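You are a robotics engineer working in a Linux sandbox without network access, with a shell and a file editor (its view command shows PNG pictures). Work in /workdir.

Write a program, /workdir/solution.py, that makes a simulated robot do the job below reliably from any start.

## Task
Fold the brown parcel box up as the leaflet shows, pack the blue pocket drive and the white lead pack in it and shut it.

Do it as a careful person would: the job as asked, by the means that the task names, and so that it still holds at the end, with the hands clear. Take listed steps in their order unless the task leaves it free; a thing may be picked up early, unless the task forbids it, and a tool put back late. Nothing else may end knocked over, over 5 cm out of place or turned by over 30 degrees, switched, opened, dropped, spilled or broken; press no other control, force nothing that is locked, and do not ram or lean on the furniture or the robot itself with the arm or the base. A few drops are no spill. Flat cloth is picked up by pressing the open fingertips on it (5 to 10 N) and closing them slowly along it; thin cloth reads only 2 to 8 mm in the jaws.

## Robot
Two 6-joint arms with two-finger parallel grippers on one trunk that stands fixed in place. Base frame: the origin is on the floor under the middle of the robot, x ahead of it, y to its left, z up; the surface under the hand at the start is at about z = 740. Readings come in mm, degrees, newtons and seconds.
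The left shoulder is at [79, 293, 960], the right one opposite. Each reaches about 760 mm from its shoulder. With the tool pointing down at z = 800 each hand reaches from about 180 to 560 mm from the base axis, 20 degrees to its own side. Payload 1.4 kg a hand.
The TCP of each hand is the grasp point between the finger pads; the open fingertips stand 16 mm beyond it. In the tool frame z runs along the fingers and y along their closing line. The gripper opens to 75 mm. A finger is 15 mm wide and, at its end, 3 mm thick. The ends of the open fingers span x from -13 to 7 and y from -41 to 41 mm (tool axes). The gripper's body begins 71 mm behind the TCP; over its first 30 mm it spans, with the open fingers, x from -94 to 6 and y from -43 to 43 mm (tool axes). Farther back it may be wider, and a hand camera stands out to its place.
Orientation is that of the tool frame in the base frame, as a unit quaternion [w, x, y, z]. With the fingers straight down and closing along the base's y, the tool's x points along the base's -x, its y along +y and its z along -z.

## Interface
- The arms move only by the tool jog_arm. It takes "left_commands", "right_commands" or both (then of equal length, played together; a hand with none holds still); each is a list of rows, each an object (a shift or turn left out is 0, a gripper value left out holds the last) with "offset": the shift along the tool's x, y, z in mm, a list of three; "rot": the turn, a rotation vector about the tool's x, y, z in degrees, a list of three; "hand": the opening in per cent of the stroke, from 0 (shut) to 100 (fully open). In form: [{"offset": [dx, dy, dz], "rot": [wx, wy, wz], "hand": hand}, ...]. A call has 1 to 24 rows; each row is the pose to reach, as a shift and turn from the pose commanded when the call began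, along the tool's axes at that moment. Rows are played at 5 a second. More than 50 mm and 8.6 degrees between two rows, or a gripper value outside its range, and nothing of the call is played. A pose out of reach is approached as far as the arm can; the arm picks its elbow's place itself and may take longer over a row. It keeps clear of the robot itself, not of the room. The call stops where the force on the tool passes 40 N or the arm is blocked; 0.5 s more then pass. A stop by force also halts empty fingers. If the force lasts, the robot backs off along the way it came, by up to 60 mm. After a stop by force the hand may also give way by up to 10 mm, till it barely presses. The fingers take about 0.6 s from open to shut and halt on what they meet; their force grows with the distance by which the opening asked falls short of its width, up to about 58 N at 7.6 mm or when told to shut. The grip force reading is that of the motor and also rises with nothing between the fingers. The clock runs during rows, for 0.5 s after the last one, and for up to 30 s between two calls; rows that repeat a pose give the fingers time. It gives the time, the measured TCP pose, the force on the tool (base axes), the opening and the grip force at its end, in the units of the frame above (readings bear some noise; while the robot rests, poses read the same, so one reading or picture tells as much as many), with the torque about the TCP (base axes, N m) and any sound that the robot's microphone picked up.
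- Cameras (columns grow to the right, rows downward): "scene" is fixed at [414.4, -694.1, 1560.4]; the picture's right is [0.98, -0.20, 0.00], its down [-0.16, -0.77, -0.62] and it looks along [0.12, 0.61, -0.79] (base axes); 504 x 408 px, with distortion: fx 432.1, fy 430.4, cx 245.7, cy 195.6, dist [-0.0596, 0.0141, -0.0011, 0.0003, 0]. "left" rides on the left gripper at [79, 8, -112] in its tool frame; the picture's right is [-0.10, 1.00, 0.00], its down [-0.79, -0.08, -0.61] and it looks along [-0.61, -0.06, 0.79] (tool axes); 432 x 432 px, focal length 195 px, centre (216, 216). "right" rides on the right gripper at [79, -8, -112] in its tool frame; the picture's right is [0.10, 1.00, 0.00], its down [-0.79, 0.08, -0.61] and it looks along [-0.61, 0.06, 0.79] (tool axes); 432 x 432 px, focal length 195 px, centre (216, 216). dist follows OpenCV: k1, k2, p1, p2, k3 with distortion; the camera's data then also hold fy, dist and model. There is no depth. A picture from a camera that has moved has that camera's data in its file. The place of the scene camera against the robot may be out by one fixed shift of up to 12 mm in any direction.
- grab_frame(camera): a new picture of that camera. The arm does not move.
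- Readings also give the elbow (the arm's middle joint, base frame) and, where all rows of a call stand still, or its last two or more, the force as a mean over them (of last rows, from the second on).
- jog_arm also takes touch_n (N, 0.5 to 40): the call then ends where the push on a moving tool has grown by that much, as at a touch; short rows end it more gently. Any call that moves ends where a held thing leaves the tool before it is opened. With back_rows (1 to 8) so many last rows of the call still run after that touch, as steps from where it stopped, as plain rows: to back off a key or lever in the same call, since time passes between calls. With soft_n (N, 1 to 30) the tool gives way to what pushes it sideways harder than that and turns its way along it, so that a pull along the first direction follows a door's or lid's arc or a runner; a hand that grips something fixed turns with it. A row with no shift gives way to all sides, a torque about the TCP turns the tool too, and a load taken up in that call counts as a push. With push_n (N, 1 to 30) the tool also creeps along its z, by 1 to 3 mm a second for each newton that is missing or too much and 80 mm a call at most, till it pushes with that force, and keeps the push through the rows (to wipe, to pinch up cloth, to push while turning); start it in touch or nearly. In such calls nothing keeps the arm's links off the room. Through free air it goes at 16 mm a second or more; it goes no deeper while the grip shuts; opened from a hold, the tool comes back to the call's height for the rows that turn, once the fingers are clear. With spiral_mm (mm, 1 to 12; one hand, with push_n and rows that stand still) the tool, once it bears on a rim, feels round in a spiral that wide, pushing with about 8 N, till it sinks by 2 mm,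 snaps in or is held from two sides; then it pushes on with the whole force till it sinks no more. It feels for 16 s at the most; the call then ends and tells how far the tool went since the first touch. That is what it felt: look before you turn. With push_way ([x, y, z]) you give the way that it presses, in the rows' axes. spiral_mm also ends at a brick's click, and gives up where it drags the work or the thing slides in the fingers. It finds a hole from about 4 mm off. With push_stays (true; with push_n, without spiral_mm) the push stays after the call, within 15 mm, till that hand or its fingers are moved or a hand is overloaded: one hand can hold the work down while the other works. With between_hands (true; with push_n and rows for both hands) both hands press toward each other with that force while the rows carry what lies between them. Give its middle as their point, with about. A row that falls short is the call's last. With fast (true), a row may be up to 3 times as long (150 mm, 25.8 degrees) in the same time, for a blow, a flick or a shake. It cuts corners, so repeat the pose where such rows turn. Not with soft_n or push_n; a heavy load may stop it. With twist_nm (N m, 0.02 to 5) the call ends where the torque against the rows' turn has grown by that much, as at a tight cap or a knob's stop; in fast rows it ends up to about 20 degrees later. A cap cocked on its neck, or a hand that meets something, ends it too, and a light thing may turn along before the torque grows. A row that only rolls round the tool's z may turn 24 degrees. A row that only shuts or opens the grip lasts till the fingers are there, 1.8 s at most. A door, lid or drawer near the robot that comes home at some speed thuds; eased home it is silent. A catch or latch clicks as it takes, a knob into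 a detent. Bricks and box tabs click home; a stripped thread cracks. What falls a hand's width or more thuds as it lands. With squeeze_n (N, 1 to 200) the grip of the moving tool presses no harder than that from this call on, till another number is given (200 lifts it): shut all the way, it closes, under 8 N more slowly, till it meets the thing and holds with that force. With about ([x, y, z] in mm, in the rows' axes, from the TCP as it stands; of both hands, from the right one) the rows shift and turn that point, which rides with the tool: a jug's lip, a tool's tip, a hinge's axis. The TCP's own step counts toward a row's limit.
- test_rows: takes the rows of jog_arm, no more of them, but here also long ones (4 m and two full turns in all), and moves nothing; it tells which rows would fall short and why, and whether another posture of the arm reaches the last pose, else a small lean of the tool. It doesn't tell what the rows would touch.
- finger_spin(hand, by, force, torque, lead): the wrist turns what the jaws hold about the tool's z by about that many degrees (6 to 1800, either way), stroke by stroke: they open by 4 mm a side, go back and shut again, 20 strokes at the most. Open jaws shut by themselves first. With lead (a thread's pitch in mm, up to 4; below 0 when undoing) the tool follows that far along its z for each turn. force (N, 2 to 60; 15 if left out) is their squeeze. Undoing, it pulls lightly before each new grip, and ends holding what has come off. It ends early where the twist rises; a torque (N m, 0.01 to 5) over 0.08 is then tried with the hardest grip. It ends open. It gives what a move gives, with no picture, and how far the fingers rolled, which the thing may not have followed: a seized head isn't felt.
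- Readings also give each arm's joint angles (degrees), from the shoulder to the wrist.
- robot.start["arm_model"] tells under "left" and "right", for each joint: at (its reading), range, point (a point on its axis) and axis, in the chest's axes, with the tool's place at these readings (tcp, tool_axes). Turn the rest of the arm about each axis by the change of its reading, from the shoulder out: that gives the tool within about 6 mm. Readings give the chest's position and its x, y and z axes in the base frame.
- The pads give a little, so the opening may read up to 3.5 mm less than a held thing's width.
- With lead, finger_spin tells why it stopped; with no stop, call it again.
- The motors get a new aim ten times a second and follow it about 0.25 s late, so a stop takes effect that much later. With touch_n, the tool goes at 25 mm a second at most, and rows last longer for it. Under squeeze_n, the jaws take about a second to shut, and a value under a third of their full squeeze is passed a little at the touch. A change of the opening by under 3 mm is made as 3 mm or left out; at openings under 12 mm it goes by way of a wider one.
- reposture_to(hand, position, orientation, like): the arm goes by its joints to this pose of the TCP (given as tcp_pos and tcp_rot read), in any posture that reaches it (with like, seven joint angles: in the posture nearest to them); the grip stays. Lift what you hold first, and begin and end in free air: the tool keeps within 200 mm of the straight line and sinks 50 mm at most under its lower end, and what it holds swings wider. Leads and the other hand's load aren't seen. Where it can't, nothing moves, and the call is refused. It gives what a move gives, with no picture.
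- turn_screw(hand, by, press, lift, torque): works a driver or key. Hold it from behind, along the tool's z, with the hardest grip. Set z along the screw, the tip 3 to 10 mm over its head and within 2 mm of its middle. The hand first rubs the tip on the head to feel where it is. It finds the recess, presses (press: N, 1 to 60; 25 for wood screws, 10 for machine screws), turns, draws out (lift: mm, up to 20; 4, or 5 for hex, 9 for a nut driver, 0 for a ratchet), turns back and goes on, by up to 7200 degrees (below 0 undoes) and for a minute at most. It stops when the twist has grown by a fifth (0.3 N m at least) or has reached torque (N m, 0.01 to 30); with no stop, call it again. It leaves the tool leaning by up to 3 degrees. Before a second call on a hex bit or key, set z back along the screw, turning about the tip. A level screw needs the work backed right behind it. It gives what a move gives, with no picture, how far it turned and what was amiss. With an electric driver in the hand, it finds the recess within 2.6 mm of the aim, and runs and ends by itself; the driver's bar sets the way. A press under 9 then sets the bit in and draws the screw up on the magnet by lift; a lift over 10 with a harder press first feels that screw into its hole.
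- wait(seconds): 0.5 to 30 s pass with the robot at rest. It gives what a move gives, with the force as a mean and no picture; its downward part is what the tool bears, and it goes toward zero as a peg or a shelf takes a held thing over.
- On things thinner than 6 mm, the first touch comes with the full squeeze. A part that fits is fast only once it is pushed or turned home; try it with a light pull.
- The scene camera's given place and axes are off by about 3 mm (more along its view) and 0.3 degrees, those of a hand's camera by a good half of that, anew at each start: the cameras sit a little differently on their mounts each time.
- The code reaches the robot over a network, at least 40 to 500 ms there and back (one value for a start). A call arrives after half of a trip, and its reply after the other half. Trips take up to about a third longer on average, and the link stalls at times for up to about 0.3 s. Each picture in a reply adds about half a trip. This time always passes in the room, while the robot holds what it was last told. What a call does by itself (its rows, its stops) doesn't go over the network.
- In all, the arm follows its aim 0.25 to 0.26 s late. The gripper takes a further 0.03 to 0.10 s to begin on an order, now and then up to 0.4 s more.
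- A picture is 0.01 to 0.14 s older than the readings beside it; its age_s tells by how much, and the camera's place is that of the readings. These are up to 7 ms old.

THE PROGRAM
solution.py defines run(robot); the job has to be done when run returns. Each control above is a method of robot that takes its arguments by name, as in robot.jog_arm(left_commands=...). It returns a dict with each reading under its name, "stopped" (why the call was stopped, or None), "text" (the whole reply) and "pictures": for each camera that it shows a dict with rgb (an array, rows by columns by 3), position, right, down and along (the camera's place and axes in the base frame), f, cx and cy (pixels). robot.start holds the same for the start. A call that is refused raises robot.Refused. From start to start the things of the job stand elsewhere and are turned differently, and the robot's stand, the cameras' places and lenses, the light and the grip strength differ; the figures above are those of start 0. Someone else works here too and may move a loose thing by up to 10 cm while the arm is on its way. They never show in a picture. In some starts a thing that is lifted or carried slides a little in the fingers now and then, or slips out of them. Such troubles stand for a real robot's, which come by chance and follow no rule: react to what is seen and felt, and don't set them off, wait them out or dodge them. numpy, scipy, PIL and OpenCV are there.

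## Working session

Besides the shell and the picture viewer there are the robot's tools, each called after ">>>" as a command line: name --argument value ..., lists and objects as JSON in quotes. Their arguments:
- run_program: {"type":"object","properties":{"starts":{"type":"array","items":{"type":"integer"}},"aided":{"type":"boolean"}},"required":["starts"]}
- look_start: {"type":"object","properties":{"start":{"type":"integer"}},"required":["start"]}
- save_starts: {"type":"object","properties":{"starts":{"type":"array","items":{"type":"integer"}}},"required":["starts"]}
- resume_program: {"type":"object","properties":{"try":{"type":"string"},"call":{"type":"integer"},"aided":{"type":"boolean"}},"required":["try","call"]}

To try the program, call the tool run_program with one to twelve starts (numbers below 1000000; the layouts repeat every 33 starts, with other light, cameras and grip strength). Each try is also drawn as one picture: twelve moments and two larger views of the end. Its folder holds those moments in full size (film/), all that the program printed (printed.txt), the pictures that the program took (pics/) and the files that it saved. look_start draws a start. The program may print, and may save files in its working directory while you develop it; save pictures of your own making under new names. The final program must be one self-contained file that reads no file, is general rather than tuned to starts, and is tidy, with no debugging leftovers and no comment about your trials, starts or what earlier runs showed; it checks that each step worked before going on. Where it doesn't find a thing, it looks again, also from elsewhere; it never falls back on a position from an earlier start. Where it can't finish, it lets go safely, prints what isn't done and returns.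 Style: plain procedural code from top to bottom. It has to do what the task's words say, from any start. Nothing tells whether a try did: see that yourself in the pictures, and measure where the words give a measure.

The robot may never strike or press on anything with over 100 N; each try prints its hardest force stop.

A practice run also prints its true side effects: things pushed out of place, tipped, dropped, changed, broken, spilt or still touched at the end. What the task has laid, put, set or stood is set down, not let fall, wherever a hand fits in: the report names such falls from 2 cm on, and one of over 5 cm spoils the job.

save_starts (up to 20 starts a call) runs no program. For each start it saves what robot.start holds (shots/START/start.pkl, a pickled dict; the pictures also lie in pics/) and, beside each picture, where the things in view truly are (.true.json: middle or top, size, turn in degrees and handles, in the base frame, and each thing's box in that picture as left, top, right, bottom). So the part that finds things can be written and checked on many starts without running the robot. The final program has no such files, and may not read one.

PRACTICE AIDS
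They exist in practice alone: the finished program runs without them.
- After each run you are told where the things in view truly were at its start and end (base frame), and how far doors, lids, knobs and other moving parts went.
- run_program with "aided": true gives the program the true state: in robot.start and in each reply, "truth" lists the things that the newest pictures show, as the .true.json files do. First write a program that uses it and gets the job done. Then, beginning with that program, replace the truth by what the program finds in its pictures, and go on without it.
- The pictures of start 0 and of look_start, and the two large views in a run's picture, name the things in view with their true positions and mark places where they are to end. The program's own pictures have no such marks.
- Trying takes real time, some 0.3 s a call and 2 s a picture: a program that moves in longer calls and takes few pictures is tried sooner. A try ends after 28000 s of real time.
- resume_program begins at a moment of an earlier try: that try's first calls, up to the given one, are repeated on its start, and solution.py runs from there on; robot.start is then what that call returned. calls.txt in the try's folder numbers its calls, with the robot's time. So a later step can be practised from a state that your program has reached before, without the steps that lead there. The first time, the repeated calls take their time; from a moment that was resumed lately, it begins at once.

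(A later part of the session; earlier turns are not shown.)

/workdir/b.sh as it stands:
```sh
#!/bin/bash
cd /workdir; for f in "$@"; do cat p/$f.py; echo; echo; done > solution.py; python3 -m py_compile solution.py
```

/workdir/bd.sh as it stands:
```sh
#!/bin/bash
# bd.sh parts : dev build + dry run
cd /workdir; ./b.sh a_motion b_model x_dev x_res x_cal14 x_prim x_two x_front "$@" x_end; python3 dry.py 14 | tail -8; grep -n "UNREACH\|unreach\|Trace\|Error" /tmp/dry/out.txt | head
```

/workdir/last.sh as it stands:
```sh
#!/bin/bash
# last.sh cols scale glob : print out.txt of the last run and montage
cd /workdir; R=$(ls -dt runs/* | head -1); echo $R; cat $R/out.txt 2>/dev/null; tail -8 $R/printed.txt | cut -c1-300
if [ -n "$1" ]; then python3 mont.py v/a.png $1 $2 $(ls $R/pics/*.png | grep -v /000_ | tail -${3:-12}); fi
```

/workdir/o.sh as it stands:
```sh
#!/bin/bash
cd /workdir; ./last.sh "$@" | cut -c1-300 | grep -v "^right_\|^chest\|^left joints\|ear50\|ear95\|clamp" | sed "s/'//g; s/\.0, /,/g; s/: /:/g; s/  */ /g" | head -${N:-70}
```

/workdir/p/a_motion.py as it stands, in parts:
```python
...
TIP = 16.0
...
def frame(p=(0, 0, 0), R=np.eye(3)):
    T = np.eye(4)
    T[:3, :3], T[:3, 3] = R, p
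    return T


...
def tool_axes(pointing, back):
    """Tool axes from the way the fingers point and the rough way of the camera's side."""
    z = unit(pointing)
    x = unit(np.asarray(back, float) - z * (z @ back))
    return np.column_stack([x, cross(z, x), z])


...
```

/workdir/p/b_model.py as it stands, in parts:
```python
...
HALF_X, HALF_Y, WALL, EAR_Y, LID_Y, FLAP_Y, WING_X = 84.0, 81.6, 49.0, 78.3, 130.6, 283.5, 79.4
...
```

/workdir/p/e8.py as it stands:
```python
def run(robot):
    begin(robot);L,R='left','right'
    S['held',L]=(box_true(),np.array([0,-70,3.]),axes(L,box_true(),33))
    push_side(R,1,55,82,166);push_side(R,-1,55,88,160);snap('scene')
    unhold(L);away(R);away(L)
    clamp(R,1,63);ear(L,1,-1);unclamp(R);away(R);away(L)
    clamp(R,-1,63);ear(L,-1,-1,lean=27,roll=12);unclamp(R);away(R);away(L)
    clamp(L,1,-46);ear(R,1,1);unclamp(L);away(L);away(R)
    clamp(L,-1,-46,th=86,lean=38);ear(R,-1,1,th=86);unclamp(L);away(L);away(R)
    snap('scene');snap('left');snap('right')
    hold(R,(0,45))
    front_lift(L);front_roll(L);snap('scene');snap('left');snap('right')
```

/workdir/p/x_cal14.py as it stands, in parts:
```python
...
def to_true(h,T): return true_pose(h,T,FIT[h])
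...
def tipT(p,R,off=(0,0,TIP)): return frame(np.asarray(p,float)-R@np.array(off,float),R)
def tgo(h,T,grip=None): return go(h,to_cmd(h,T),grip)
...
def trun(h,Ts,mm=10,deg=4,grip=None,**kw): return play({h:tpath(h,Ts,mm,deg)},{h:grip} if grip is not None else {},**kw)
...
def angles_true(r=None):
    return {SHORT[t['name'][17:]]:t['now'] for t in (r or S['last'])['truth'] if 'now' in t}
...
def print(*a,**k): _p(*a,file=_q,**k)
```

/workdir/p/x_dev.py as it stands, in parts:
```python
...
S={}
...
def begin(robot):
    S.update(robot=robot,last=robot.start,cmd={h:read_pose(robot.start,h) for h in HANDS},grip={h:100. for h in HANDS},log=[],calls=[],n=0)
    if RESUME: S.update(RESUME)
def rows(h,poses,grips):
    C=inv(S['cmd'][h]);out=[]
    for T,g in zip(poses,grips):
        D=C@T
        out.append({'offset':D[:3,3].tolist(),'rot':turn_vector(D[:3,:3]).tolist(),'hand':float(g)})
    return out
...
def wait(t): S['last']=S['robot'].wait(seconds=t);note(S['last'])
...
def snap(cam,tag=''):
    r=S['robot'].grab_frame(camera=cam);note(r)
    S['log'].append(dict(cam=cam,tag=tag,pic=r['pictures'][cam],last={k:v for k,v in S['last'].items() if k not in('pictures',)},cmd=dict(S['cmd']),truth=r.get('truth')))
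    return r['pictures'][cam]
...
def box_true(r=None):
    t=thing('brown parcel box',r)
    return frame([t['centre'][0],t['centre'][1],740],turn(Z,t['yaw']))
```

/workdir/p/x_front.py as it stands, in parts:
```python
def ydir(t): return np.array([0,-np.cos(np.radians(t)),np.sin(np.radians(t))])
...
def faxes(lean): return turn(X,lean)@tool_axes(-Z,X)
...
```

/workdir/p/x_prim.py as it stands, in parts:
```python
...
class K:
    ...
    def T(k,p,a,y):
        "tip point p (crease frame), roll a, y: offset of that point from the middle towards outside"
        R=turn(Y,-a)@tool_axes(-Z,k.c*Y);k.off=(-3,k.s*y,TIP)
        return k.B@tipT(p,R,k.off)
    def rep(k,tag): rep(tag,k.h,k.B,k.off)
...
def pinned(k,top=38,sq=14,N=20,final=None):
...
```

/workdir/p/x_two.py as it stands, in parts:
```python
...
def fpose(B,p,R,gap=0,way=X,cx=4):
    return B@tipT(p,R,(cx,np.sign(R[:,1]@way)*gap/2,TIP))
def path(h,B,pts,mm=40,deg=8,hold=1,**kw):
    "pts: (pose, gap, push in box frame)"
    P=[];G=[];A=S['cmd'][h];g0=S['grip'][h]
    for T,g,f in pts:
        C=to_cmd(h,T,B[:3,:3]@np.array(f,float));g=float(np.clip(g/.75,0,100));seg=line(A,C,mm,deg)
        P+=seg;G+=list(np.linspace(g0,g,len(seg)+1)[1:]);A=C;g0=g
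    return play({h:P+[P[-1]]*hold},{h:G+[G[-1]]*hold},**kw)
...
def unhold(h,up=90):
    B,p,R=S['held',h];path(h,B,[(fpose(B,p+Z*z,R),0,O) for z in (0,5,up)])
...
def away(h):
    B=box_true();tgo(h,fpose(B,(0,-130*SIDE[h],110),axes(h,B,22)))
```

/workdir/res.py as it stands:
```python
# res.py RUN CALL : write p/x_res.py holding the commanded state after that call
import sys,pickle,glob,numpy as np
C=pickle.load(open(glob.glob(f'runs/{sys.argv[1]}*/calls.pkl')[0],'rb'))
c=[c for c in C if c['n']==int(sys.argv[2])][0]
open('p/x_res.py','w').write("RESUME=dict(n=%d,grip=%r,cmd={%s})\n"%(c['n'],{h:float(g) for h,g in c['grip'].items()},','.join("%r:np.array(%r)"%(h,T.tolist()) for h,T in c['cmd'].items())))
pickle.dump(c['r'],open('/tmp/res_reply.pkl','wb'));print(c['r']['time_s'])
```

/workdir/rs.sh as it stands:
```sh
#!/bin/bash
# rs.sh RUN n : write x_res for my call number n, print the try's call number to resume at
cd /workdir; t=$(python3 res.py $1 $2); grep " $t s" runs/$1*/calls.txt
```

View /workdir/v/a.png

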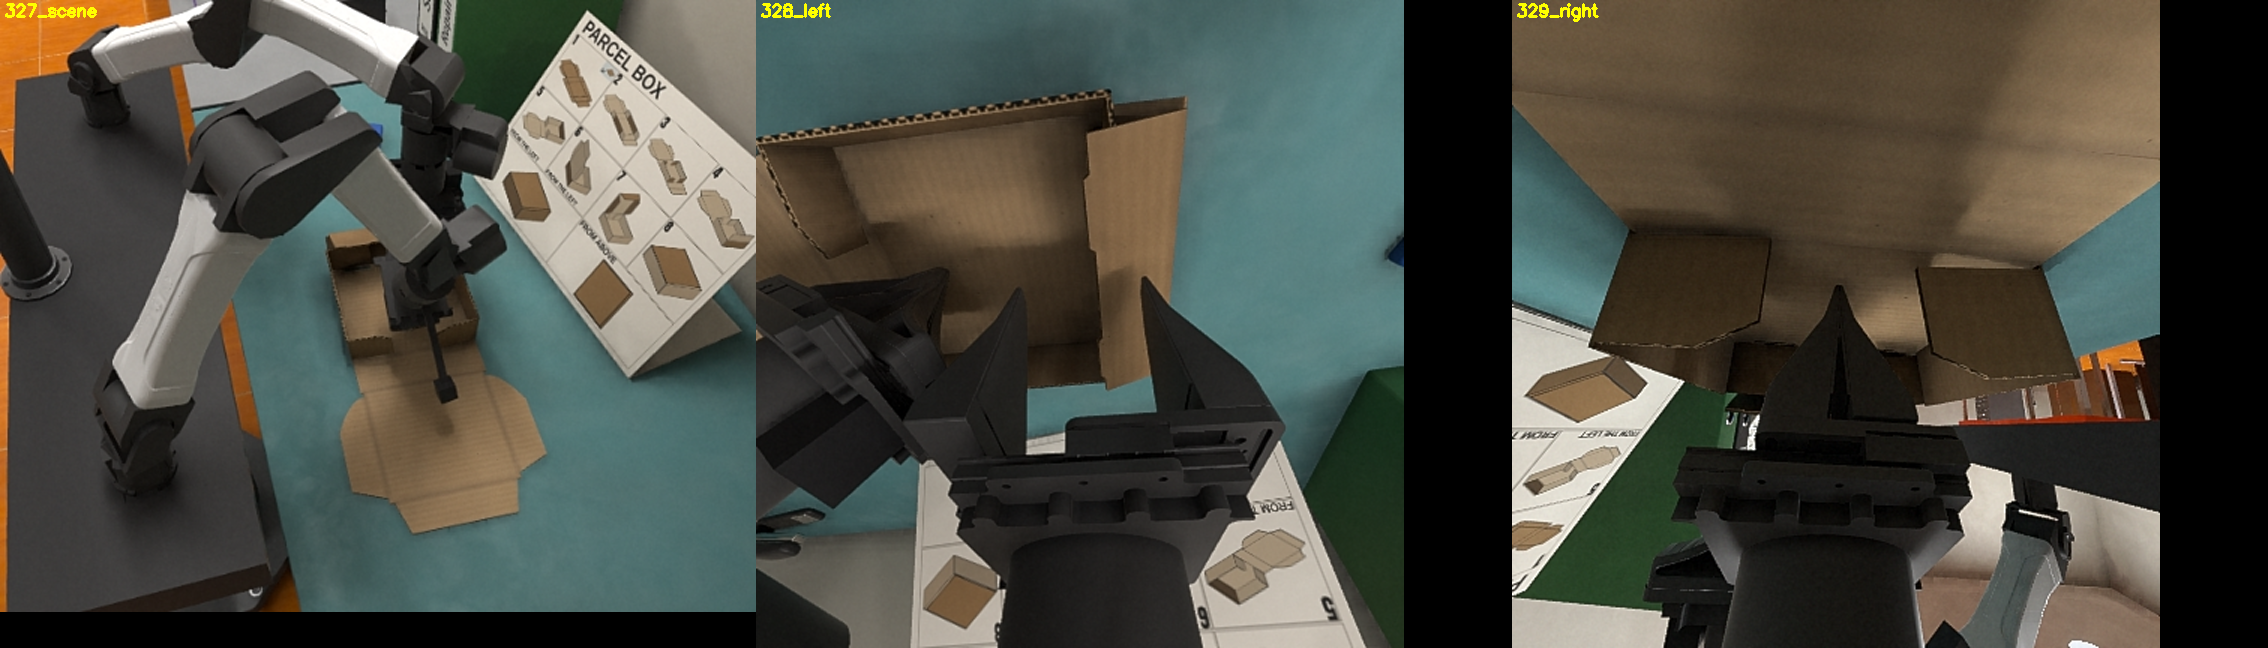

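```bash
cd /workdir; cat > p/e11.py <<'EOF'
def run(robot):
    begin(robot);L,R='left','right';B=box_true();x=8
    def rp(tag): rep(tag,L,B,(-2,np.sign(faxes(0)[:,1]@Y)*S['last']['left_finger_gap']/2,TIP));print('   grip',S['last']['left_grasp_force'])
    def low(gap,z,lean=0,f=0,dy=0): return fpose(B,(x,-83.1+gap+dy,z),faxes(lean),gap,Y,-2),0,-Z*f
    wait(2);rp('wait')
    path(L,B,[low(9.7,4.5)],hold=5,squeeze_n=200);rp('again')
    for sq in (40,20,14,10,7):
        path(L,B,[low(9.7,4.5)],hold=7,squeeze_n=sq);rp('sq%d'%sq)
    path(L,B,[low(9.7,4.5,0,15)],hold=7,squeeze_n=14);rp('down')
    path(L,B,[low(9.7,4.5,0,15,-20)],hold=7);rp('down-y')
    path(L,B,[low(9.7,4.5,-8,15,0)],hold=7);rp('lean-8')
    path(L,B,[low(9.7,4.5,-8,15,0)],hold=7,squeeze_n=200);rp('lean-8 hard')
    path(L,B,[low(9.7,4.5,8,15,0)],hold=7);rp('lean+8 hard')
    snap('left')
EOF
./rs.sh 031 165; ./bd.sh e11
```

```text
271 652.9 s jog_arm
 0
dry: calls 14 time 27
```

>>> resume_program --try "031_start14" --call 271 --aided true

```text
start 14: the program ran to its end; ended at 682 s after 13 calls; force stops 0; side effects: carton is still touched; carton front is still touched; carton inner is still touched; picture: runs/032_start14/film.png
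truly, at the start (base frame, mm): brown parcel box middle [457.0, -95.0, 741.0], turned -170.0 degrees; blue pocket drive middle [451.0, 251.0, 748.0], turned 68.0 degrees; brown parcel box inside top [458.0, -97.0, 743.0], turned -170.0 degrees; white lead pack middle [299.0, 215.0, 750.0], turned -19.0 degrees; brown parcel box right side middle [350.0, -114.0, 741.0], turned to 0.0 degrees (shut 90.0, open 0.0); brown parcel box right front ear middle [332.0, -8.0, 741.0], turned to -0.0 degrees (shut 90.0, open 0.0); brown parcel box front wall middle [439.0, 9.0, 741.0], turned to -0.0 degrees (shut 90.0, open 0.0); brown parcel box right back ear middle [368.0, -218.0, 741.0], turned to 0.0 degrees (shut 90.0, open 0.0); brown parcel box wall top middle [435.0, 37.0, 741.0], turned to -0.0 degrees (shut 90.0, open 0.0); brown parcel box inner wall middle [430.0, 64.0, 741.0], turned to 0.0 degrees (shut 90.0, open 0.0); brown parcel box back wall middle [475.0, -200.0, 741.0], turned to -0.0 degrees (shut 90.0, open 0.0); brown parcel box left side middle [565.0, -77.0, 741.0], turned to 0.0 degrees (shut 90.0, open 0.0); brown parcel box left front ear middle [546.0, 29.0, 741.0], turned to -0.0 degrees (shut 90.0, open 0.0); brown parcel box right lid wing middle [396.0, -320.0, 741.0], turned to 0.0 degrees (shut 90.0, open 0.0); brown parcel box left back ear middle [582.0, -181.0, 741.0], turned to 0.0 degrees (shut 90.0, open 0.0); brown parcel box lid middle [493.0, -300.0, 741.0], turned to 0.0 degrees (shut 90.0, open 0.0)
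truly, at the end (base frame, mm): brown parcel box middle [411.0, -82.0, 742.0], turned 177.0 degrees; blue pocket drive middle [451.0, 251.0, 748.0], turned 68.0 degrees; brown parcel box inside top [411.0, -84.0, 743.0], turned 177.0 degrees; brown parcel box front wall middle [415.0, 0.0, 766.0], turned to 89.6 degrees (shut 90.0, open 0.0); brown parcel box inner wall middle [415.0, -7.0, 768.0], turned to 105.3 degrees (shut 90.0, open 0.0); brown parcel box wall top middle [415.0, -4.0, 791.0], turned to 73.6 degrees (shut 90.0, open 0.0); brown parcel box right front ear middle [360.0, -1.0, 767.0], turned to 89.6 degrees (shut 90.0, open 0.0); brown parcel box back wall middle [405.0, -188.0, 742.0], turned to -0.1 degrees (shut 90.0, open 0.0); brown parcel box right back ear middle [349.0, -160.0, 767.0], turned to 84.3 degrees (shut 90.0, open 0.0); brown parcel box left front ear middle [470.0, -7.0, 766.0], turned to 89.6 degrees (shut 90.0, open 0.0); brown parcel box left back ear middle [463.0, -166.0, 766.0], turned to 83.8 degrees (shut 90.0, open 0.0); brown parcel box right side middle [326.0, -78.0, 766.0], turned to 88.5 degrees (shut 90.0, open 0.0); brown parcel box left side middle [495.0, -87.0, 766.0], turned to 89.7 degrees (shut 90.0, open 0.0); brown parcel box lid middle [399.0, -289.0, 742.0], turned to -0.0 degrees (shut 90.0, open 0.0); brown parcel box right lid wing middle [301.0, -287.0, 742.0], turned to 0.3 degrees (shut 90.0, open 0.0); brown parcel box left lid wing middle [497.0, -298.0, 742.0], turned to 0.2 degrees (shut 90.0, open 0.0)
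truly, parts that move: brown parcel box right side turns from 90 (shut) to 0 (open) degrees: 0 at the start, 0 to 89.8 on the way, 88.5 at the end; brown parcel box right front ear turns from 90 (shut) to 0 (open) degrees: -0 at the start, -0 to 98.7 on the way, 89.6 at the end; brown parcel box front wall turns from 90 (shut) to 0 (open) degrees: -0 at the start, -0 to 91.2 on the way, 89.6 at the end; brown parcel box right back ear turns from 90 (shut) to 0 (open) degrees: 0 at the start, 0 to 84.3 on the way, 84.3 at the end; brown parcel box wall top turns from 90 (shut) to 0 (open) degrees: -0 at the start, -0.1 to 95.3 on the way, 73.6 at the end; brown parcel box inner wall turns from 90 (shut) to 0 (open) degrees: 0 at the start, 0 to 110.6 on the way, 105.3 at the end; brown parcel box back wall turns from 90 (shut) to 0 (open) degrees: -0 at the start, -0.1 to 0.3 on the way, -0.1 at the end; brown parcel box left side turns from 90 (shut) to 0 (open) degrees: 0 at the start, 0 to 89.8 on the way, 89.7 at the end
```

```bash
cd /workdir; ./o.sh 1 2 1 | grep -v want | sed 's/bear[+-]:[0-9.]*,* *//g'
```

```text
runs/032_start14
166 wait l tip [ 7.4 -73.8 3.2] cmd [ 8.2 -73.5 4.6] F [-3.1 2.7 -0.8] gap 8.8 (409,-83,741,176,0) {front:90,inner:110.5, top:69.6, fear+:89.6, fear-:89.6, side+:88.3, side-:89.8}
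 grip 20.1
167 again l tip [ 7.5 -73.8 3.2] cmd [ 8.2 -73.5 4.6] F [-3.8 2. -1. ] gap 8.8 (409,-83,741,176,0) {front:90,inner:110.5, top:69.6, fear+:89.6, fear-:89.6, side+:88.3, side-:89.8}
 grip 20.3
168 sq40 l tip [ 7.4 -73.9 3.3] cmd [ 8.2 -73.6 4.6] F [-4.8 2.9 -0.1] gap 8.5 (409,-83,741,176,0) {front:90,inner:110.6, top:69.5, fear+:89.6, fear-:89.6, side+:88.3, side-:89.8}
 grip 36.7
169 sq20 l tip [ 7.4 -73.9 3.3] cmd [ 8.2 -73.6 4.6] F [-4.5 2.2 -1.6] gap 8.5 (409,-83,741,176,0) {front:90,inner:110.6, top:69.5, fear+:89.6, fear-:89.6, side+:88.3, side-:89.8}
 grip 36.3
170 sq14 l tip [ 7.4 -73.9 3.2] cmd [ 8.2 -73.6 4.6] F [-3.6 3.1 -0.5] gap 8.5 (409,-83,741,176,0) {front:90,inner:110.6, top:69.5, fear+:89.6, fear-:89.6, side+:88.3, side-:89.8}
 grip 36.5
171 sq10 l tip [ 7.4 -73.9 3.2] cmd [ 8.2 -73.6 4.6] F [-2.8 2.3 -0.7] gap 8.5 (409,-83,741,176,0) {front:90,inner:110.6, top:69.5, fear+:89.6, fear-:89.6, side+:88.3, side-:89.8}
 grip 36.4
172 sq7 l tip [ 7.5 -73.9 3.2] cmd [ 8.2 -73.6 4.6] F [-2.8 0.5 -0.3] gap 8.5 (409,-83,741,176,0) {front:90,inner:110.6, top:69.5, fear+:89.6, fear-:89.6, side+:88.3, side-:89.8}
 grip 36.1
173 down l tip [ 7.4 -74.8 0.3] cmd [ 3.8 -77.9 -10.7] F [ 2.3 -1.7 15.5] gap 8.5 (409,-83,741,176,0) {front:90,inner:110.3, top:69.9, fear+:89.6, fear-:89.6, side+:88.3, side-:89.8}
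 grip 36.9
174 down-y l tip [ 6.1 -78. 0.2] cmd [ 3.8 -97. -10.1] F [ 4.9 6.4 13.5] gap 9.7 (409,-83,741,176,0) {front:89.9, inner:109.3, top:70.8, fear+:89.6, fear-:89.6, side+:88.3, side-:89.8}
 grip 16.5
175 lean-8 l tip [ 8.4 -71.6 0.2] cmd [ 0.6 -68.5 -11.9] F [-0.5 -6.4 15.4] gap 12.2 (409,-83,741,176,0) {front:90.6, inner:106.4, top:72.9, fear+:90.4, fear-:90.6, side+:88.5, side-:89.8}
 grip 15.1
176 lean-8 hard l tip [ 8.2 -72.3 0.3] cmd [ 0.7 -69.2 -11.8] F [ 3. -10.8 13.9] gap 10.8 (410,-83,741,176,0) {front:90.6, inner:106.8, top:73.5, fear+:90,fear-:90,side+:88.5, side-:89.8}
 grip 51.9
177 lean+8 hard l tip [ 6.1 -76.2 0.1] cmd [ 6.2 -83.9 -11.5] F [-4.3 9.8 18.7] gap 11.0 (411,-82,742,177,0) {front:89.6, inner:105.4, top:73.5, fear+:89.6, fear-:89.6, side+:88.5, side-:89.7}
 grip 48.7
```

```bash
cd /workdir; cat > p/e11.py <<'EOF'
def tabpos():
    a=angles_true();t=np.cumsum([a['front'],a['top'],a['inner']]);return (np.array([0,-81.6,1.5])+49*ydir(t[0])+6.7*ydir(t[1])+49.7*ydir(t[2]))[1:].round(2)
def run(robot):
    begin(robot);L,R='left','right';B=box_true();x=8
    def rp(tag): rep(tag,L,B,(-2,np.sign(faxes(0)[:,1]@Y)*S['last']['left_finger_gap']/2,TIP));print('   grip',S['last']['left_grasp_force'],tabpos())
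    def low(gap,z,lean=0,f=0,fy=0,g=None): return fpose(B,(x,-83.1+gap,z),faxes(lean),gap,Y,-2),gap if g is None else g,-Z*f+Y*fy
    path(L,B,[low(28,8,0,-3)],hold=2,squeeze_n=200);rp('raise')
    path(L,B,[low(g,9) for g in (24,20,16)]+[low(9.7,9,g=0)],hold=5);rp('squeeze')
    path(L,B,[low(9.7,9,0,f,g=0) for f in (8,16,24)],hold=3);rp('down')
    path(L,B,[low(9.7,9,0,24,-f,g=0) for f in (3,6)],hold=3);rp('down-y')
    path(L,B,[low(9.7,9,0,16,-6,g=12.5)],hold=4);rp('12.5')
    path(L,B,[low(9.7,7,0,10,-6,g=0)],hold=4);rp('again')
    path(L,B,[low(g,6) for g in (13,20,30,45)],hold=2);rp('open')
EOF
./rs.sh 031 164; ./bd.sh e11
```

```text
270 650.3 s jog_arm
 0
dry: calls 8 time 13
```

>>> resume_program --try "031_start14" --call 270 --aided true

```text
start 14: the program ran to its end; ended at 664 s after 7 calls; force stops 0; side effects: carton is still touched; picture: runs/033_start14/film.png
truly, at the start (base frame, mm): brown parcel box middle [457.0, -95.0, 741.0], turned -170.0 degrees; blue pocket drive middle [451.0, 251.0, 748.0], turned 68.0 degrees; brown parcel box inside top [458.0, -97.0, 743.0], turned -170.0 degrees; white lead pack middle [299.0, 215.0, 750.0], turned -19.0 degrees; brown parcel box right side middle [350.0, -114.0, 741.0], turned to 0.0 degrees (shut 90.0, open 0.0); brown parcel box right front ear middle [332.0, -8.0, 741.0], turned to -0.0 degrees (shut 90.0, open 0.0); brown parcel box front wall middle [439.0, 9.0, 741.0], turned to -0.0 degrees (shut 90.0, open 0.0); brown parcel box right back ear middle [368.0, -218.0, 741.0], turned to 0.0 degrees (shut 90.0, open 0.0); brown parcel box wall top middle [435.0, 37.0, 741.0], turned to -0.0 degrees (shut 90.0, open 0.0); brown parcel box inner wall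 middle [430.0, 64.0, 741.0], turned to 0.0 degrees (shut 90.0, open 0.0); brown parcel box back wall middle [475.0, -200.0, 741.0], turned to -0.0 degrees (shut 90.0, open 0.0); brown parcel box left side middle [565.0, -77.0, 741.0], turned to 0.0 degrees (shut 90.0, open 0.0); brown parcel box left front ear middle [546.0, 29.0, 741.0], turned to -0.0 degrees (shut 90.0, open 0.0); brown parcel box right lid wing middle [396.0, -320.0, 741.0], turned to 0.0 degrees (shut 90.0, open 0.0); brown parcel box left back ear middle [582.0, -181.0, 741.0], turned to 0.0 degrees (shut 90.0, open 0.0); brown parcel box lid middle [493.0, -300.0, 741.0], turned to 0.0 degrees (shut 90.0, open 0.0)
truly, at the end (base frame, mm): brown parcel box middle [410.0, -83.0, 741.0], turned 176.0 degrees; blue pocket drive middle [451.0, 251.0, 748.0], turned 68.0 degrees; brown parcel box inside top [409.0, -85.0, 743.0], turned 176.0 degrees; white lead pack middle [299.0, 215.0, 750.0], turned -19.0 degrees; brown parcel box inner wall middle [415.0, -9.0, 768.0], turned to 103.8 degrees (shut 90.0, open 0.0); brown parcel box front wall middle [415.0, -2.0, 766.0], turned to 89.6 degrees (shut 90.0, open 0.0); brown parcel box wall top middle [415.0, -5.0, 791.0], turned to 75.1 degrees (shut 90.0, open 0.0); brown parcel box right front ear middle [360.0, -1.0, 767.0], turned to 89.6 degrees (shut 90.0, open 0.0); brown parcel box back wall middle [402.0, -189.0, 742.0], turned to 0.3 degrees (shut 90.0, open 0.0); brown parcel box right back ear middle [347.0, -160.0, 767.0], turned to 84.3 degrees (shut 90.0, open 0.0); brown parcel box left back ear middle [460.0, -168.0, 766.0], turned to 83.8 degrees (shut 90.0, open 0.0); brown parcel box left front ear middle [470.0, -9.0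, 766.0], turned to 89.6 degrees (shut 90.0, open 0.0); brown parcel box right side middle [325.0, -77.0, 766.0], turned to 88.5 degrees (shut 90.0, open 0.0); brown parcel box left side middle [493.0, -89.0, 766.0], turned to 89.8 degrees (shut 90.0, open 0.0); brown parcel box lid middle [395.0, -290.0, 742.0], turned to -0.3 degrees (shut 90.0, open 0.0); brown parcel box right lid wing middle [297.0, -286.0, 742.0], turned to 0.3 degrees (shut 90.0, open 0.0)
truly, parts that move: brown parcel box right side turns from 90 (shut) to 0 (open) degrees: 0 at the start, 0 to 89.8 on the way, 88.5 at the end; brown parcel box right front ear turns from 90 (shut) to 0 (open) degrees: -0 at the start, -0 to 98.7 on the way, 89.6 at the end; brown parcel box front wall turns from 90 (shut) to 0 (open) degrees: -0 at the start, -0 to 91.2 on the way, 89.6 at the end; brown parcel box right back ear turns from 90 (shut) to 0 (open) degrees: 0 at the start, 0 to 84.3 on the way, 84.3 at the end; brown parcel box wall top turns from 90 (shut) to 0 (open) degrees: -0 at the start, -0.1 to 95.3 on the way, 75.1 at the end; brown parcel box inner wall turns from 90 (shut) to 0 (open) degrees: 0 at the start, 0 to 110.1 on the way, 103.8 at the end; brown parcel box back wall turns from 90 (shut) to 0 (open) degrees: -0 at the start, -0 to 0.3 on the way, 0.3 at the end; brown parcel box left side turns from 90 (shut) to 0 (open) degrees: 0 at the start, 0 to 89.8 on the way, 89.8 at the end
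```

```bash
cd /workdir; ./o.sh | grep -v want | sed 's/bear[+-]:[0-9.]*,* *//g'
```

```text
runs/033_start14
165 raise l tip [ 8.3 -55.1 4.9] cmd [ 9.2 -54.3 11.3] F [-4.7 1.7 -5.8] gap 27.2 (409,-83,741,176,0) {inner:63.5, front:88.7, top:94.8, fear+:89.5, fear-:89.5, side+:89.8, side-:89.8}
 grip 2.6 [-56.6 4.33]
166 squeeze l tip [ 7. -74.3 5.8] cmd [ 8.2 -73.6 9.1] F [ 4.1 -3.6 -4.2] gap 8.5 (409,-83,741,176,0) {front:90,inner:110.1, top:70.1, fear+:89.6, fear-:89.6, side+:88.4, side-:89.8}
 grip 52.8 [-75.47 3.08]
167 down l tip [ 6.7 -76. 1.4] cmd [ 1.1 -80.6 -15.4] F [-1. 0.5 21.5] gap 8.5 (410,-83,741,176,0) {front:90,inner:109.7, top:70.5, fear+:89.6, fear-:89.6, side+:88.4, side-:89.8}
 grip 52.9 [-75.46 3.04]
168 down-y l tip [ 8.5 -80.2 0. ] cmd [ 7.1 -106.6 -15.5] F [-0.1 7. 21.3] gap 8.5 (410,-83,741,176,0) {front:90,inner:109.3, top:70.9, fear+:89.6, fear-:89.6, side+:88.4, side-:89.8}
 grip 52.1 [-75.44 2.99]
169 12.5 l tip [ 6.7 -77.9 0.4] cmd [ 9.3 -102. -7.9] F [ 1.6 2.4 11.4] gap 12.8 (410,-83,741,176,0) {front:89.8, inner:106.2, top:73.4, fear+:89.6, fear-:89.6, side+:88.5, side-:89.8}
 grip 2.8 [-74.84 2.74]
170 again l tip [ 6.7 -78.6 1.4] cmd [ 11.1 -102.4 -3.7] F [-0.6 3.6 7. ] gap 8.5 (410,-83,741,176,0) {front:89.9, inner:105.9, top:74.5, fear+:89.6, fear-:89.6, side+:88.6, side-:89.8}
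 grip 52.9 [-75.49 2.6 ]
171 open l tip [ 8.4 -37.6 6.2] cmd [ 8.2 -37.6 6.1] F [ 2.8 -2.2 0.2] gap 45.2 (410,-83,741,176,0) {inner:103.8, front:89.6, top:75.1, fear+:89.6, fear-:89.6, side+:88.5, side-:89.8}
 grip 0.0 [-74.18 2.58]
```

```bash
cd /workdir; cat > p/e12.py <<'EOF'
def tabpos():
    a=angles_true();t=np.cumsum([a['front'],a['top'],a['inner']]);return (np.array([0,-81.6,1.5])+49*ydir(t[0])+6.7*ydir(t[1])+49.7*ydir(t[2]))[1:].round(2)
def run(robot):
    begin(robot);L,R='left','right';B=box_true();x=8
    def rp(tag): rep(tag,L,B,(-2,0,TIP));print('   grip',S['last']['left_grasp_force'],tabpos())
    trun(L,[frame(Z*70)@to_true(L,S['cmd'][L])],mm=30);rp('up')
    R0=faxes(0);P=lambda z,f:(fpose(B,(x,-76,z),R0,0,Y,-2),0,-Z*f)
    path(L,B,[P(70,0)],hold=3)
    path(L,B,[P(58,0),P(54,0),P(53,5)],hold=3);rp('5')
    for f in (10,15,20,28): path(L,B,[P(52,f)],hold=3);rp(str(f))
    path(L,B,[P(52,0),P(90,0)]);rp('up');unhold(R);away(R);away(L);snap('left');snap('right');snap('scene')
EOF
sed -i "s/S\['held',L\]=(box/S['held',L]=(box/" p/e8.py; sed -i "s/path(L,B,\[P(52,0),P(90,0)\]);rp('up');/path(L,B,[P(52,0),P(90,0)]);rp('up');S['held',R]=(B,np.array([0,45,3.]),axes(R,B,33));/" p/e12.py
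./rs.sh 033 171; ./bd.sh e12
```

```text
277 663.7 s jog_arm
 0
dry: calls 15 time 19
```

>>> resume_program --try "033_start14" --call 277 --aided true

```text
start 14: the program ran to its end; ended at 685 s after 14 calls; force stops 0; side effects: none; picture: runs/034_start14/film.png
truly, at the start (base frame, mm): brown parcel box middle [457.0, -95.0, 741.0], turned -170.0 degrees; blue pocket drive middle [451.0, 251.0, 748.0], turned 68.0 degrees; brown parcel box inside top [458.0, -97.0, 743.0], turned -170.0 degrees; white lead pack middle [299.0, 215.0, 750.0], turned -19.0 degrees; brown parcel box right side middle [350.0, -114.0, 741.0], turned to 0.0 degrees (shut 90.0, open 0.0); brown parcel box right front ear middle [332.0, -8.0, 741.0], turned to -0.0 degrees (shut 90.0, open 0.0); brown parcel box front wall middle [439.0, 9.0, 741.0], turned to -0.0 degrees (shut 90.0, open 0.0); brown parcel box right back ear middle [368.0, -218.0, 741.0], turned to 0.0 degrees (shut 90.0, open 0.0); brown parcel box wall top middle [435.0, 37.0, 741.0], turned to -0.0 degrees (shut 90.0, open 0.0); brown parcel box inner wall middle [430.0, 64.0, 741.0], turned to 0.0 degrees (shut 90.0, open 0.0); brown parcel box back wall middle [475.0, -200.0, 741.0], turned to -0.0 degrees (shut 90.0, open 0.0); brown parcel box left side middle [565.0, -77.0, 741.0], turned to 0.0 degrees (shut 90.0, open 0.0); brown parcel box left front ear middle [546.0, 29.0, 741.0], turned to -0.0 degrees (shut 90.0, open 0.0); brown parcel box right lid wing middle [396.0, -320.0, 741.0], turned to 0.0 degrees (shut 90.0, open 0.0); brown parcel box left back ear middle [582.0, -181.0, 741.0], turned to 0.0 degrees (shut 90.0, open 0.0); brown parcel box lid middle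 [493.0, -300.0, 741.0], turned to 0.0 degrees (shut 90.0, open 0.0)
truly, at the end (base frame, mm): brown parcel box middle [410.0, -83.0, 741.0], turned 176.0 degrees; brown parcel box inside top [410.0, -85.0, 743.0], turned 176.0 degrees; white lead pack middle [299.0, 215.0, 750.0], turned -19.0 degrees; brown parcel box wall top middle [415.0, -5.0, 790.0], turned to 93.5 degrees (shut 90.0, open 0.0); brown parcel box front wall middle [416.0, -1.0, 766.0], turned to 89.4 degrees (shut 90.0, open 0.0); brown parcel box inner wall middle [415.0, -9.0, 766.0], turned to 85.7 degrees (shut 90.0, open 0.0); brown parcel box right back ear middle [348.0, -160.0, 766.0], turned to 84.3 degrees (shut 90.0, open 0.0); brown parcel box left back ear middle [461.0, -168.0, 766.0], turned to 83.8 degrees (shut 90.0, open 0.0); brown parcel box back wall middle [402.0, -189.0, 742.0], turned to 0.2 degrees (shut 90.0, open 0.0); brown parcel box lid middle [395.0, -290.0, 742.0], turned to -0.2 degrees (shut 90.0, open 0.0); brown parcel box right lid wing middle [297.0, -286.0, 742.0], turned to 0.3 degrees (shut 90.0, open 0.0); brown parcel box left lid wing middle [493.0, -300.0, 742.0], turned to 0.2 degrees (shut 90.0, open 0.0); brown parcel box left side middle [494.0, -89.0, 766.0], turned to 89.8 degrees (shut 90.0, open 0.0); brown parcel box right side middle [326.0, -77.0, 766.0], turned to 89.8 degrees (shut 90.0, open 0.0); brown parcel box lid flap middle [388.0, -386.0, 742.0], turned to 0.1 degrees (shut 90.0, open 0.0); leaflet middle [724.0, -62.0, 873.0], turned -82.0 degrees
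truly, parts that move: brown parcel box right side turns from 90 (shut) to 0 (open) degrees: 0 at the start, 0 to 89.8 on the way, 89.8 at the end; brown parcel box right front ear turns from 90 (shut) to 0 (open) degrees: -0 at the start, -0 to 89.6 on the way, 89.6 at the end; brown parcel box front wall turns from 90 (shut) to 0 (open) degrees: -0 at the start, -0 to 90 on the way, 89.4 at the end; brown parcel box right back ear turns from 90 (shut) to 0 (open) degrees: 0 at the start, 0 to 84.3 on the way, 84.3 at the end; brown parcel box wall top turns from 90 (shut) to 0 (open) degrees: -0 at the start, -0 to 94.8 on the way, 93.5 at the end; brown parcel box inner wall turns from 90 (shut) to 0 (open) degrees: 0 at the start, 0 to 110.1 on the way, 85.7 at the end; brown parcel box back wall turns from 90 (shut) to 0 (open) degrees: -0 at the start, -0 to 0.3 on the way, 0.2 at the end; brown parcel box left side turns from 90 (shut) to 0 (open) degrees: 0 at the start, 0 to 89.8 on the way, 89.8 at the end
```

```bash
cd /workdir; ./o.sh 3 1.5 3| grep -v want | sed 's/bear[+-]:[0-9.]*,* *//g'
```

```text
runs/034_start14
172 up l tip [ 9.2 -60. 73.7] cmd [ 9.5 -59.8 76.1] F [-6.8 5.4 -0.7] gap 45.2 (410,-83,741,176,0) {top:75.2, inner:103.7, front:89.6, fear+:89.6, side+:88.5, side-:89.8}
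 grip 0.1 [-74.18 2.57]
 !! 668.9 [heard:click, click]
174 5 l tip [ 7.8 -75.7 51.6] cmd [ 6.3 -76.8 47.8] F [-3.8 3.3 8.2] gap 0.0 (410,-83,741,176,0) {top:80.9, inner:98.1, front:89.5, fear+:89.6, side+:88.8, side-:89.8}
 grip 33.5 [-74.12 1.93]
175 10 l tip [ 7.8 -76.1 50.5] cmd [ 4.5 -77.9 41.7] F [ 1.7 -0.9 13.5] gap 0.0 (410,-83,741,176,0) {top:80.9, inner:98.1, front:89.5, fear+:89.6, side+:88.8, side-:89.8}
 grip 33.7 [-74.12 1.93]
176 15 l tip [ 8.4 -75.5 48.9] cmd [ 2.6 -79.2 36.5] F [-2.9 2.7 17.5] gap 0.0 (410,-83,741,176,0) {top:87.4, inner:91.7, front:89.6, fear+:89.6, side+:89.1, side-:89.8}
 grip 33.6 [-74.12 1.16]
177 20 l tip [ 8.4 -75.8 47.3] cmd [ 0.8 -80.4 31.3] F [ 1.5 -2.1 21.9] gap 0.0 (410,-83,741,176,0) {top:91.5, inner:87.7, front:89.7, fear+:89.6, side+:89.4, side-:89.8}
 grip 33.2 [-74.2 0.67]
178 28 l tip [ 10. -77.6 44.3] cmd [ -2. -82.5 23.1] F [-1.5 1. 29.4] gap 0.0 (410,-83,741,176,0) {top:94.7, inner:85.6, front:89.8, fear+:89.6, side+:89.8, side-:89.8}
 grip 33.1 [-75.18 0.27]
179 up l tip [ 11.6 -73.9 86.2] cmd [ 8.2 -75.6 90.1] F [-2.8 0.9 -1.6] gap 0.0 (410,-83,741,176,0) {top:93.5, inner:85.7, front:89.4, fear+:89.6, side+:89.8, side-:89.8}
 grip 33.1 [-74.21 0.47]
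```

```bash
cd /workdir
./rs.sh 034 185; cat runs/034*/calls.txt | tail -8
```

```text
284 675.3 s jog_arm
285 676.7 s jog_arm
286 678.9 s jog_arm
287 680.3 s jog_arm
288 683.7 s jog_arm
289 684.0 s grab_frame
290 684.4 s grab_frame
291 684.9 s grab_frameTraceback (most recent call last):
  File "/workdir/res.py", line 6, in <module>
    pickle.dump(c['r'],open('/tmp/res_reply.pkl','wb'));print(c['r']['time_s'])
                                                              ~~~~~~^^^^^^^^^^
KeyError: 'time_s'
```

View /workdir/v/a.png

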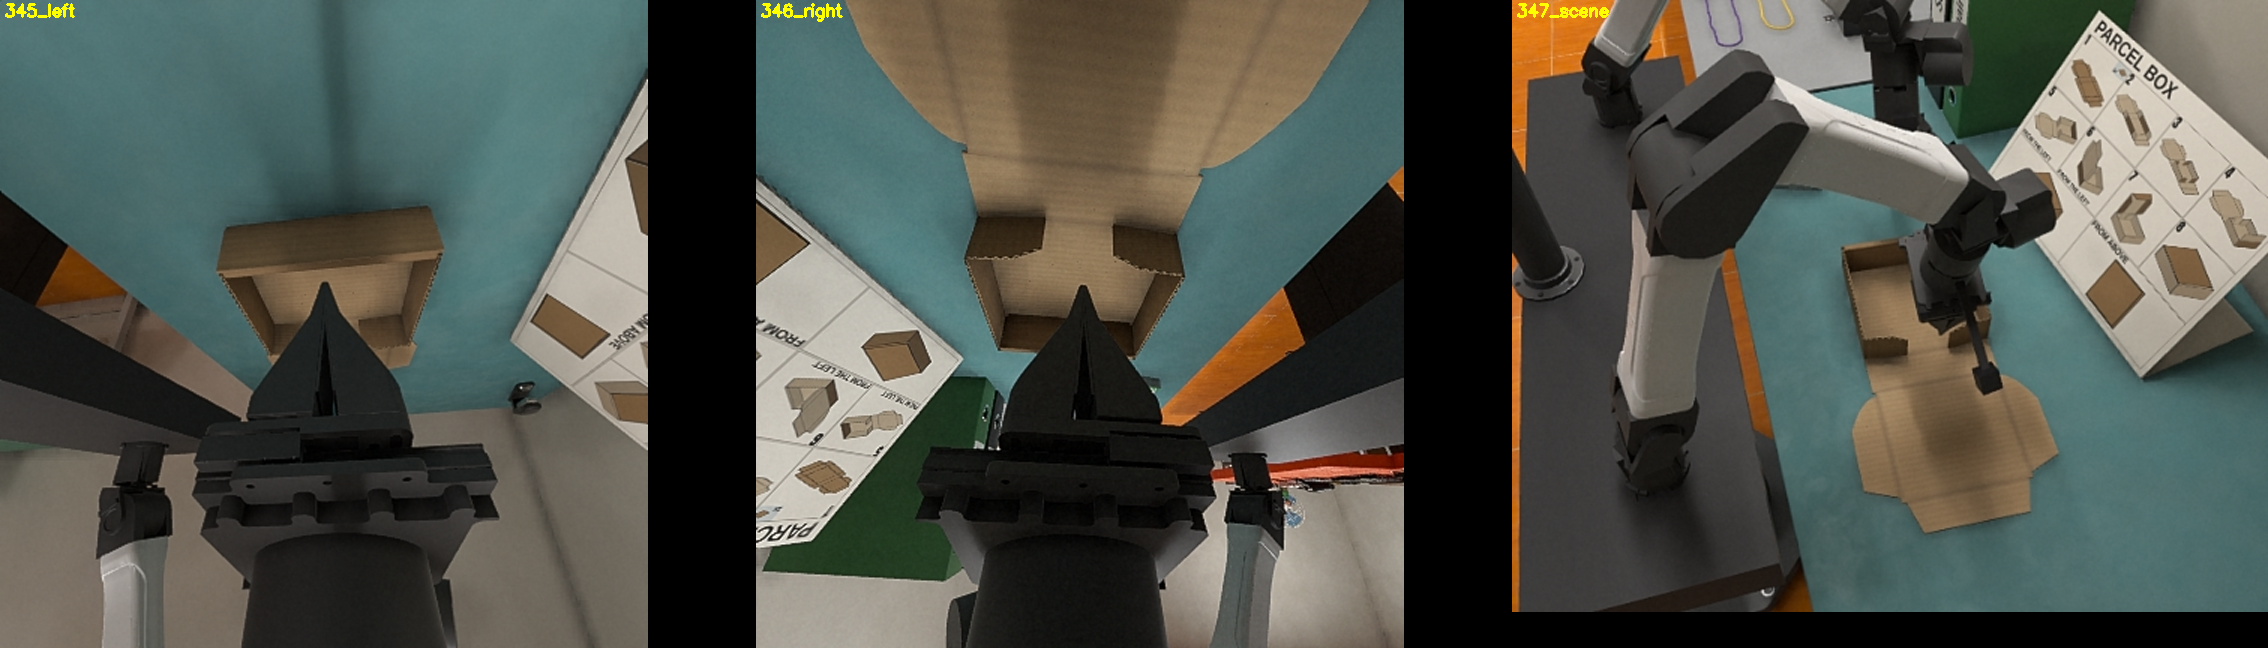

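```bash
cd /workdir; cat > p/e13.py <<'EOF'
def run(robot):
    begin(robot);L,R='left','right'
    tgo(L,tipT((330,200,900),tool_axes(-Z,-X)))
    for name,cam in (('flap',(-1,0,0)),('wing+',(0,-1,0)),('wing-',(0,-1,0))):
        k=K(R,name,cam);tgo(R,k.T((0,0,100),0,0),100)
        for i in range(6):
            k=K(R,name,cam)
            if k.th>84: break
            pinned(k,final=174 if k.th>45 else None)
        snap('right')
    snap('scene')
EOF
./rs.sh 034 182; ./bd.sh e13
```

```text
288 683.7 s jog_arm
 0
dry: calls 99 time 187
```

>>> resume_program --try "034_start14" --call 288 --aided true

```text
start 14: the program ran to its end; ended at 885 s after 98 calls; force stops 0; side effects: none; picture: runs/035_start14/film.png
truly, at the start (base frame, mm): brown parcel box middle [457.0, -95.0, 741.0], turned -170.0 degrees; blue pocket drive middle [451.0, 251.0, 748.0], turned 68.0 degrees; brown parcel box inside top [458.0, -97.0, 743.0], turned -170.0 degrees; white lead pack middle [299.0, 215.0, 750.0], turned -19.0 degrees; brown parcel box right side middle [350.0, -114.0, 741.0], turned to 0.0 degrees (shut 90.0, open 0.0); brown parcel box right front ear middle [332.0, -8.0, 741.0], turned to -0.0 degrees (shut 90.0, open 0.0); brown parcel box front wall middle [439.0, 9.0, 741.0], turned to -0.0 degrees (shut 90.0, open 0.0); brown parcel box right back ear middle [368.0, -218.0, 741.0], turned to 0.0 degrees (shut 90.0, open 0.0); brown parcel box wall top middle [435.0, 37.0, 741.0], turned to -0.0 degrees (shut 90.0, open 0.0); brown parcel box inner wall middle [430.0, 64.0, 741.0], turned to 0.0 degrees (shut 90.0, open 0.0); brown parcel box back wall middle [475.0, -200.0, 741.0], turned to -0.0 degrees (shut 90.0, open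 0.0); brown parcel box left side middle [565.0, -77.0, 741.0], turned to 0.0 degrees (shut 90.0, open 0.0); brown parcel box left front ear middle [546.0, 29.0, 741.0], turned to -0.0 degrees (shut 90.0, open 0.0); brown parcel box right lid wing middle [396.0, -320.0, 741.0], turned to 0.0 degrees (shut 90.0, open 0.0); brown parcel box left back ear middle [582.0, -181.0, 741.0], turned to 0.0 degrees (shut 90.0, open 0.0); brown parcel box lid middle [493.0, -300.0, 741.0], turned to 0.0 degrees (shut 90.0, open 0.0)
truly, at the end (base frame, mm): brown parcel box middle [387.0, -75.0, 742.0], turned 166.0 degrees; brown parcel box inside top [387.0, -77.0, 743.0], turned 166.0 degrees; white lead pack middle [299.0, 215.0, 750.0], turned -19.0 degrees; brown parcel box left lid wing middle [431.0, -304.0, 742.0], turned to 0.2 degrees (shut 90.0, open 0.0); brown parcel box lid middle [336.0, -276.0, 741.0], turned to 0.0 degrees (shut 90.0, open 0.0); brown parcel box lid flap middle [312.0, -369.0, 748.0], turned to 17.8 degrees (shut 90.0, open 0.0); brown parcel box left back ear middle [422.0, -168.0, 766.0], turned to 83.3 degrees (shut 90.0, open 0.0); brown parcel box back wall middle [361.0, -178.0, 742.0], turned to -0.0 degrees (shut 90.0, open 0.0); brown parcel box right lid wing middle [240.0, -255.0, 742.0], turned to 0.5 degrees (shut 90.0, open 0.0); brown parcel box right back ear middle [312.0, -140.0, 766.0], turned to 83.8 degrees (shut 90.0, open 0.0); brown parcel box right front ear middle [353.0, 14.0, 766.0], turned to 89.6 degrees (shut 90.0, open 0.0); brown parcel box wall top middle [407.0, 1.0, 790.0], turned to 93.4 degrees (shut 90.0, open 0.0); brown parcel box left side middle [469.0, -96.0, 766.0], turned to 89.7 degrees (shut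 90.0, open 0.0); brown parcel box front wall middle [407.0, 4.0, 766.0], turned to 89.4 degrees (shut 90.0, open 0.0); brown parcel box inner wall middle [406.0, -3.0, 766.0], turned to 85.8 degrees (shut 90.0, open 0.0); brown parcel box right side middle [306.0, -55.0, 766.0], turned to 89.7 degrees (shut 90.0, open 0.0)
truly, parts that move: brown parcel box right side turns from 90 (shut) to 0 (open) degrees: 0 at the start, 0 to 89.8 on the way, 89.7 at the end; brown parcel box right front ear turns from 90 (shut) to 0 (open) degrees: -0 at the start, -0 to 89.6 on the way, 89.6 at the end; brown parcel box front wall turns from 90 (shut) to 0 (open) degrees: -0 at the start, -0 to 89.8 on the way, 89.4 at the end; brown parcel box right back ear turns from 90 (shut) to 0 (open) degrees: 0 at the start, 0 to 84.3 on the way, 83.8 at the end; brown parcel box wall top turns from 90 (shut) to 0 (open) degrees: -0 at the start, -0 to 94.7 on the way, 93.4 at the end; brown parcel box inner wall turns from 90 (shut) to 0 (open) degrees: 0 at the start, 0 to 103.8 on the way, 85.8 at the end; brown parcel box back wall turns from 90 (shut) to 0 (open) degrees: -0 at the start, -0.1 to 0.3 on the way, -0 at the end; brown parcel box left side turns from 90 (shut) to 0 (open) degrees: 0 at the start, 0 to 89.8 on the way, 89.7 at the end
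```

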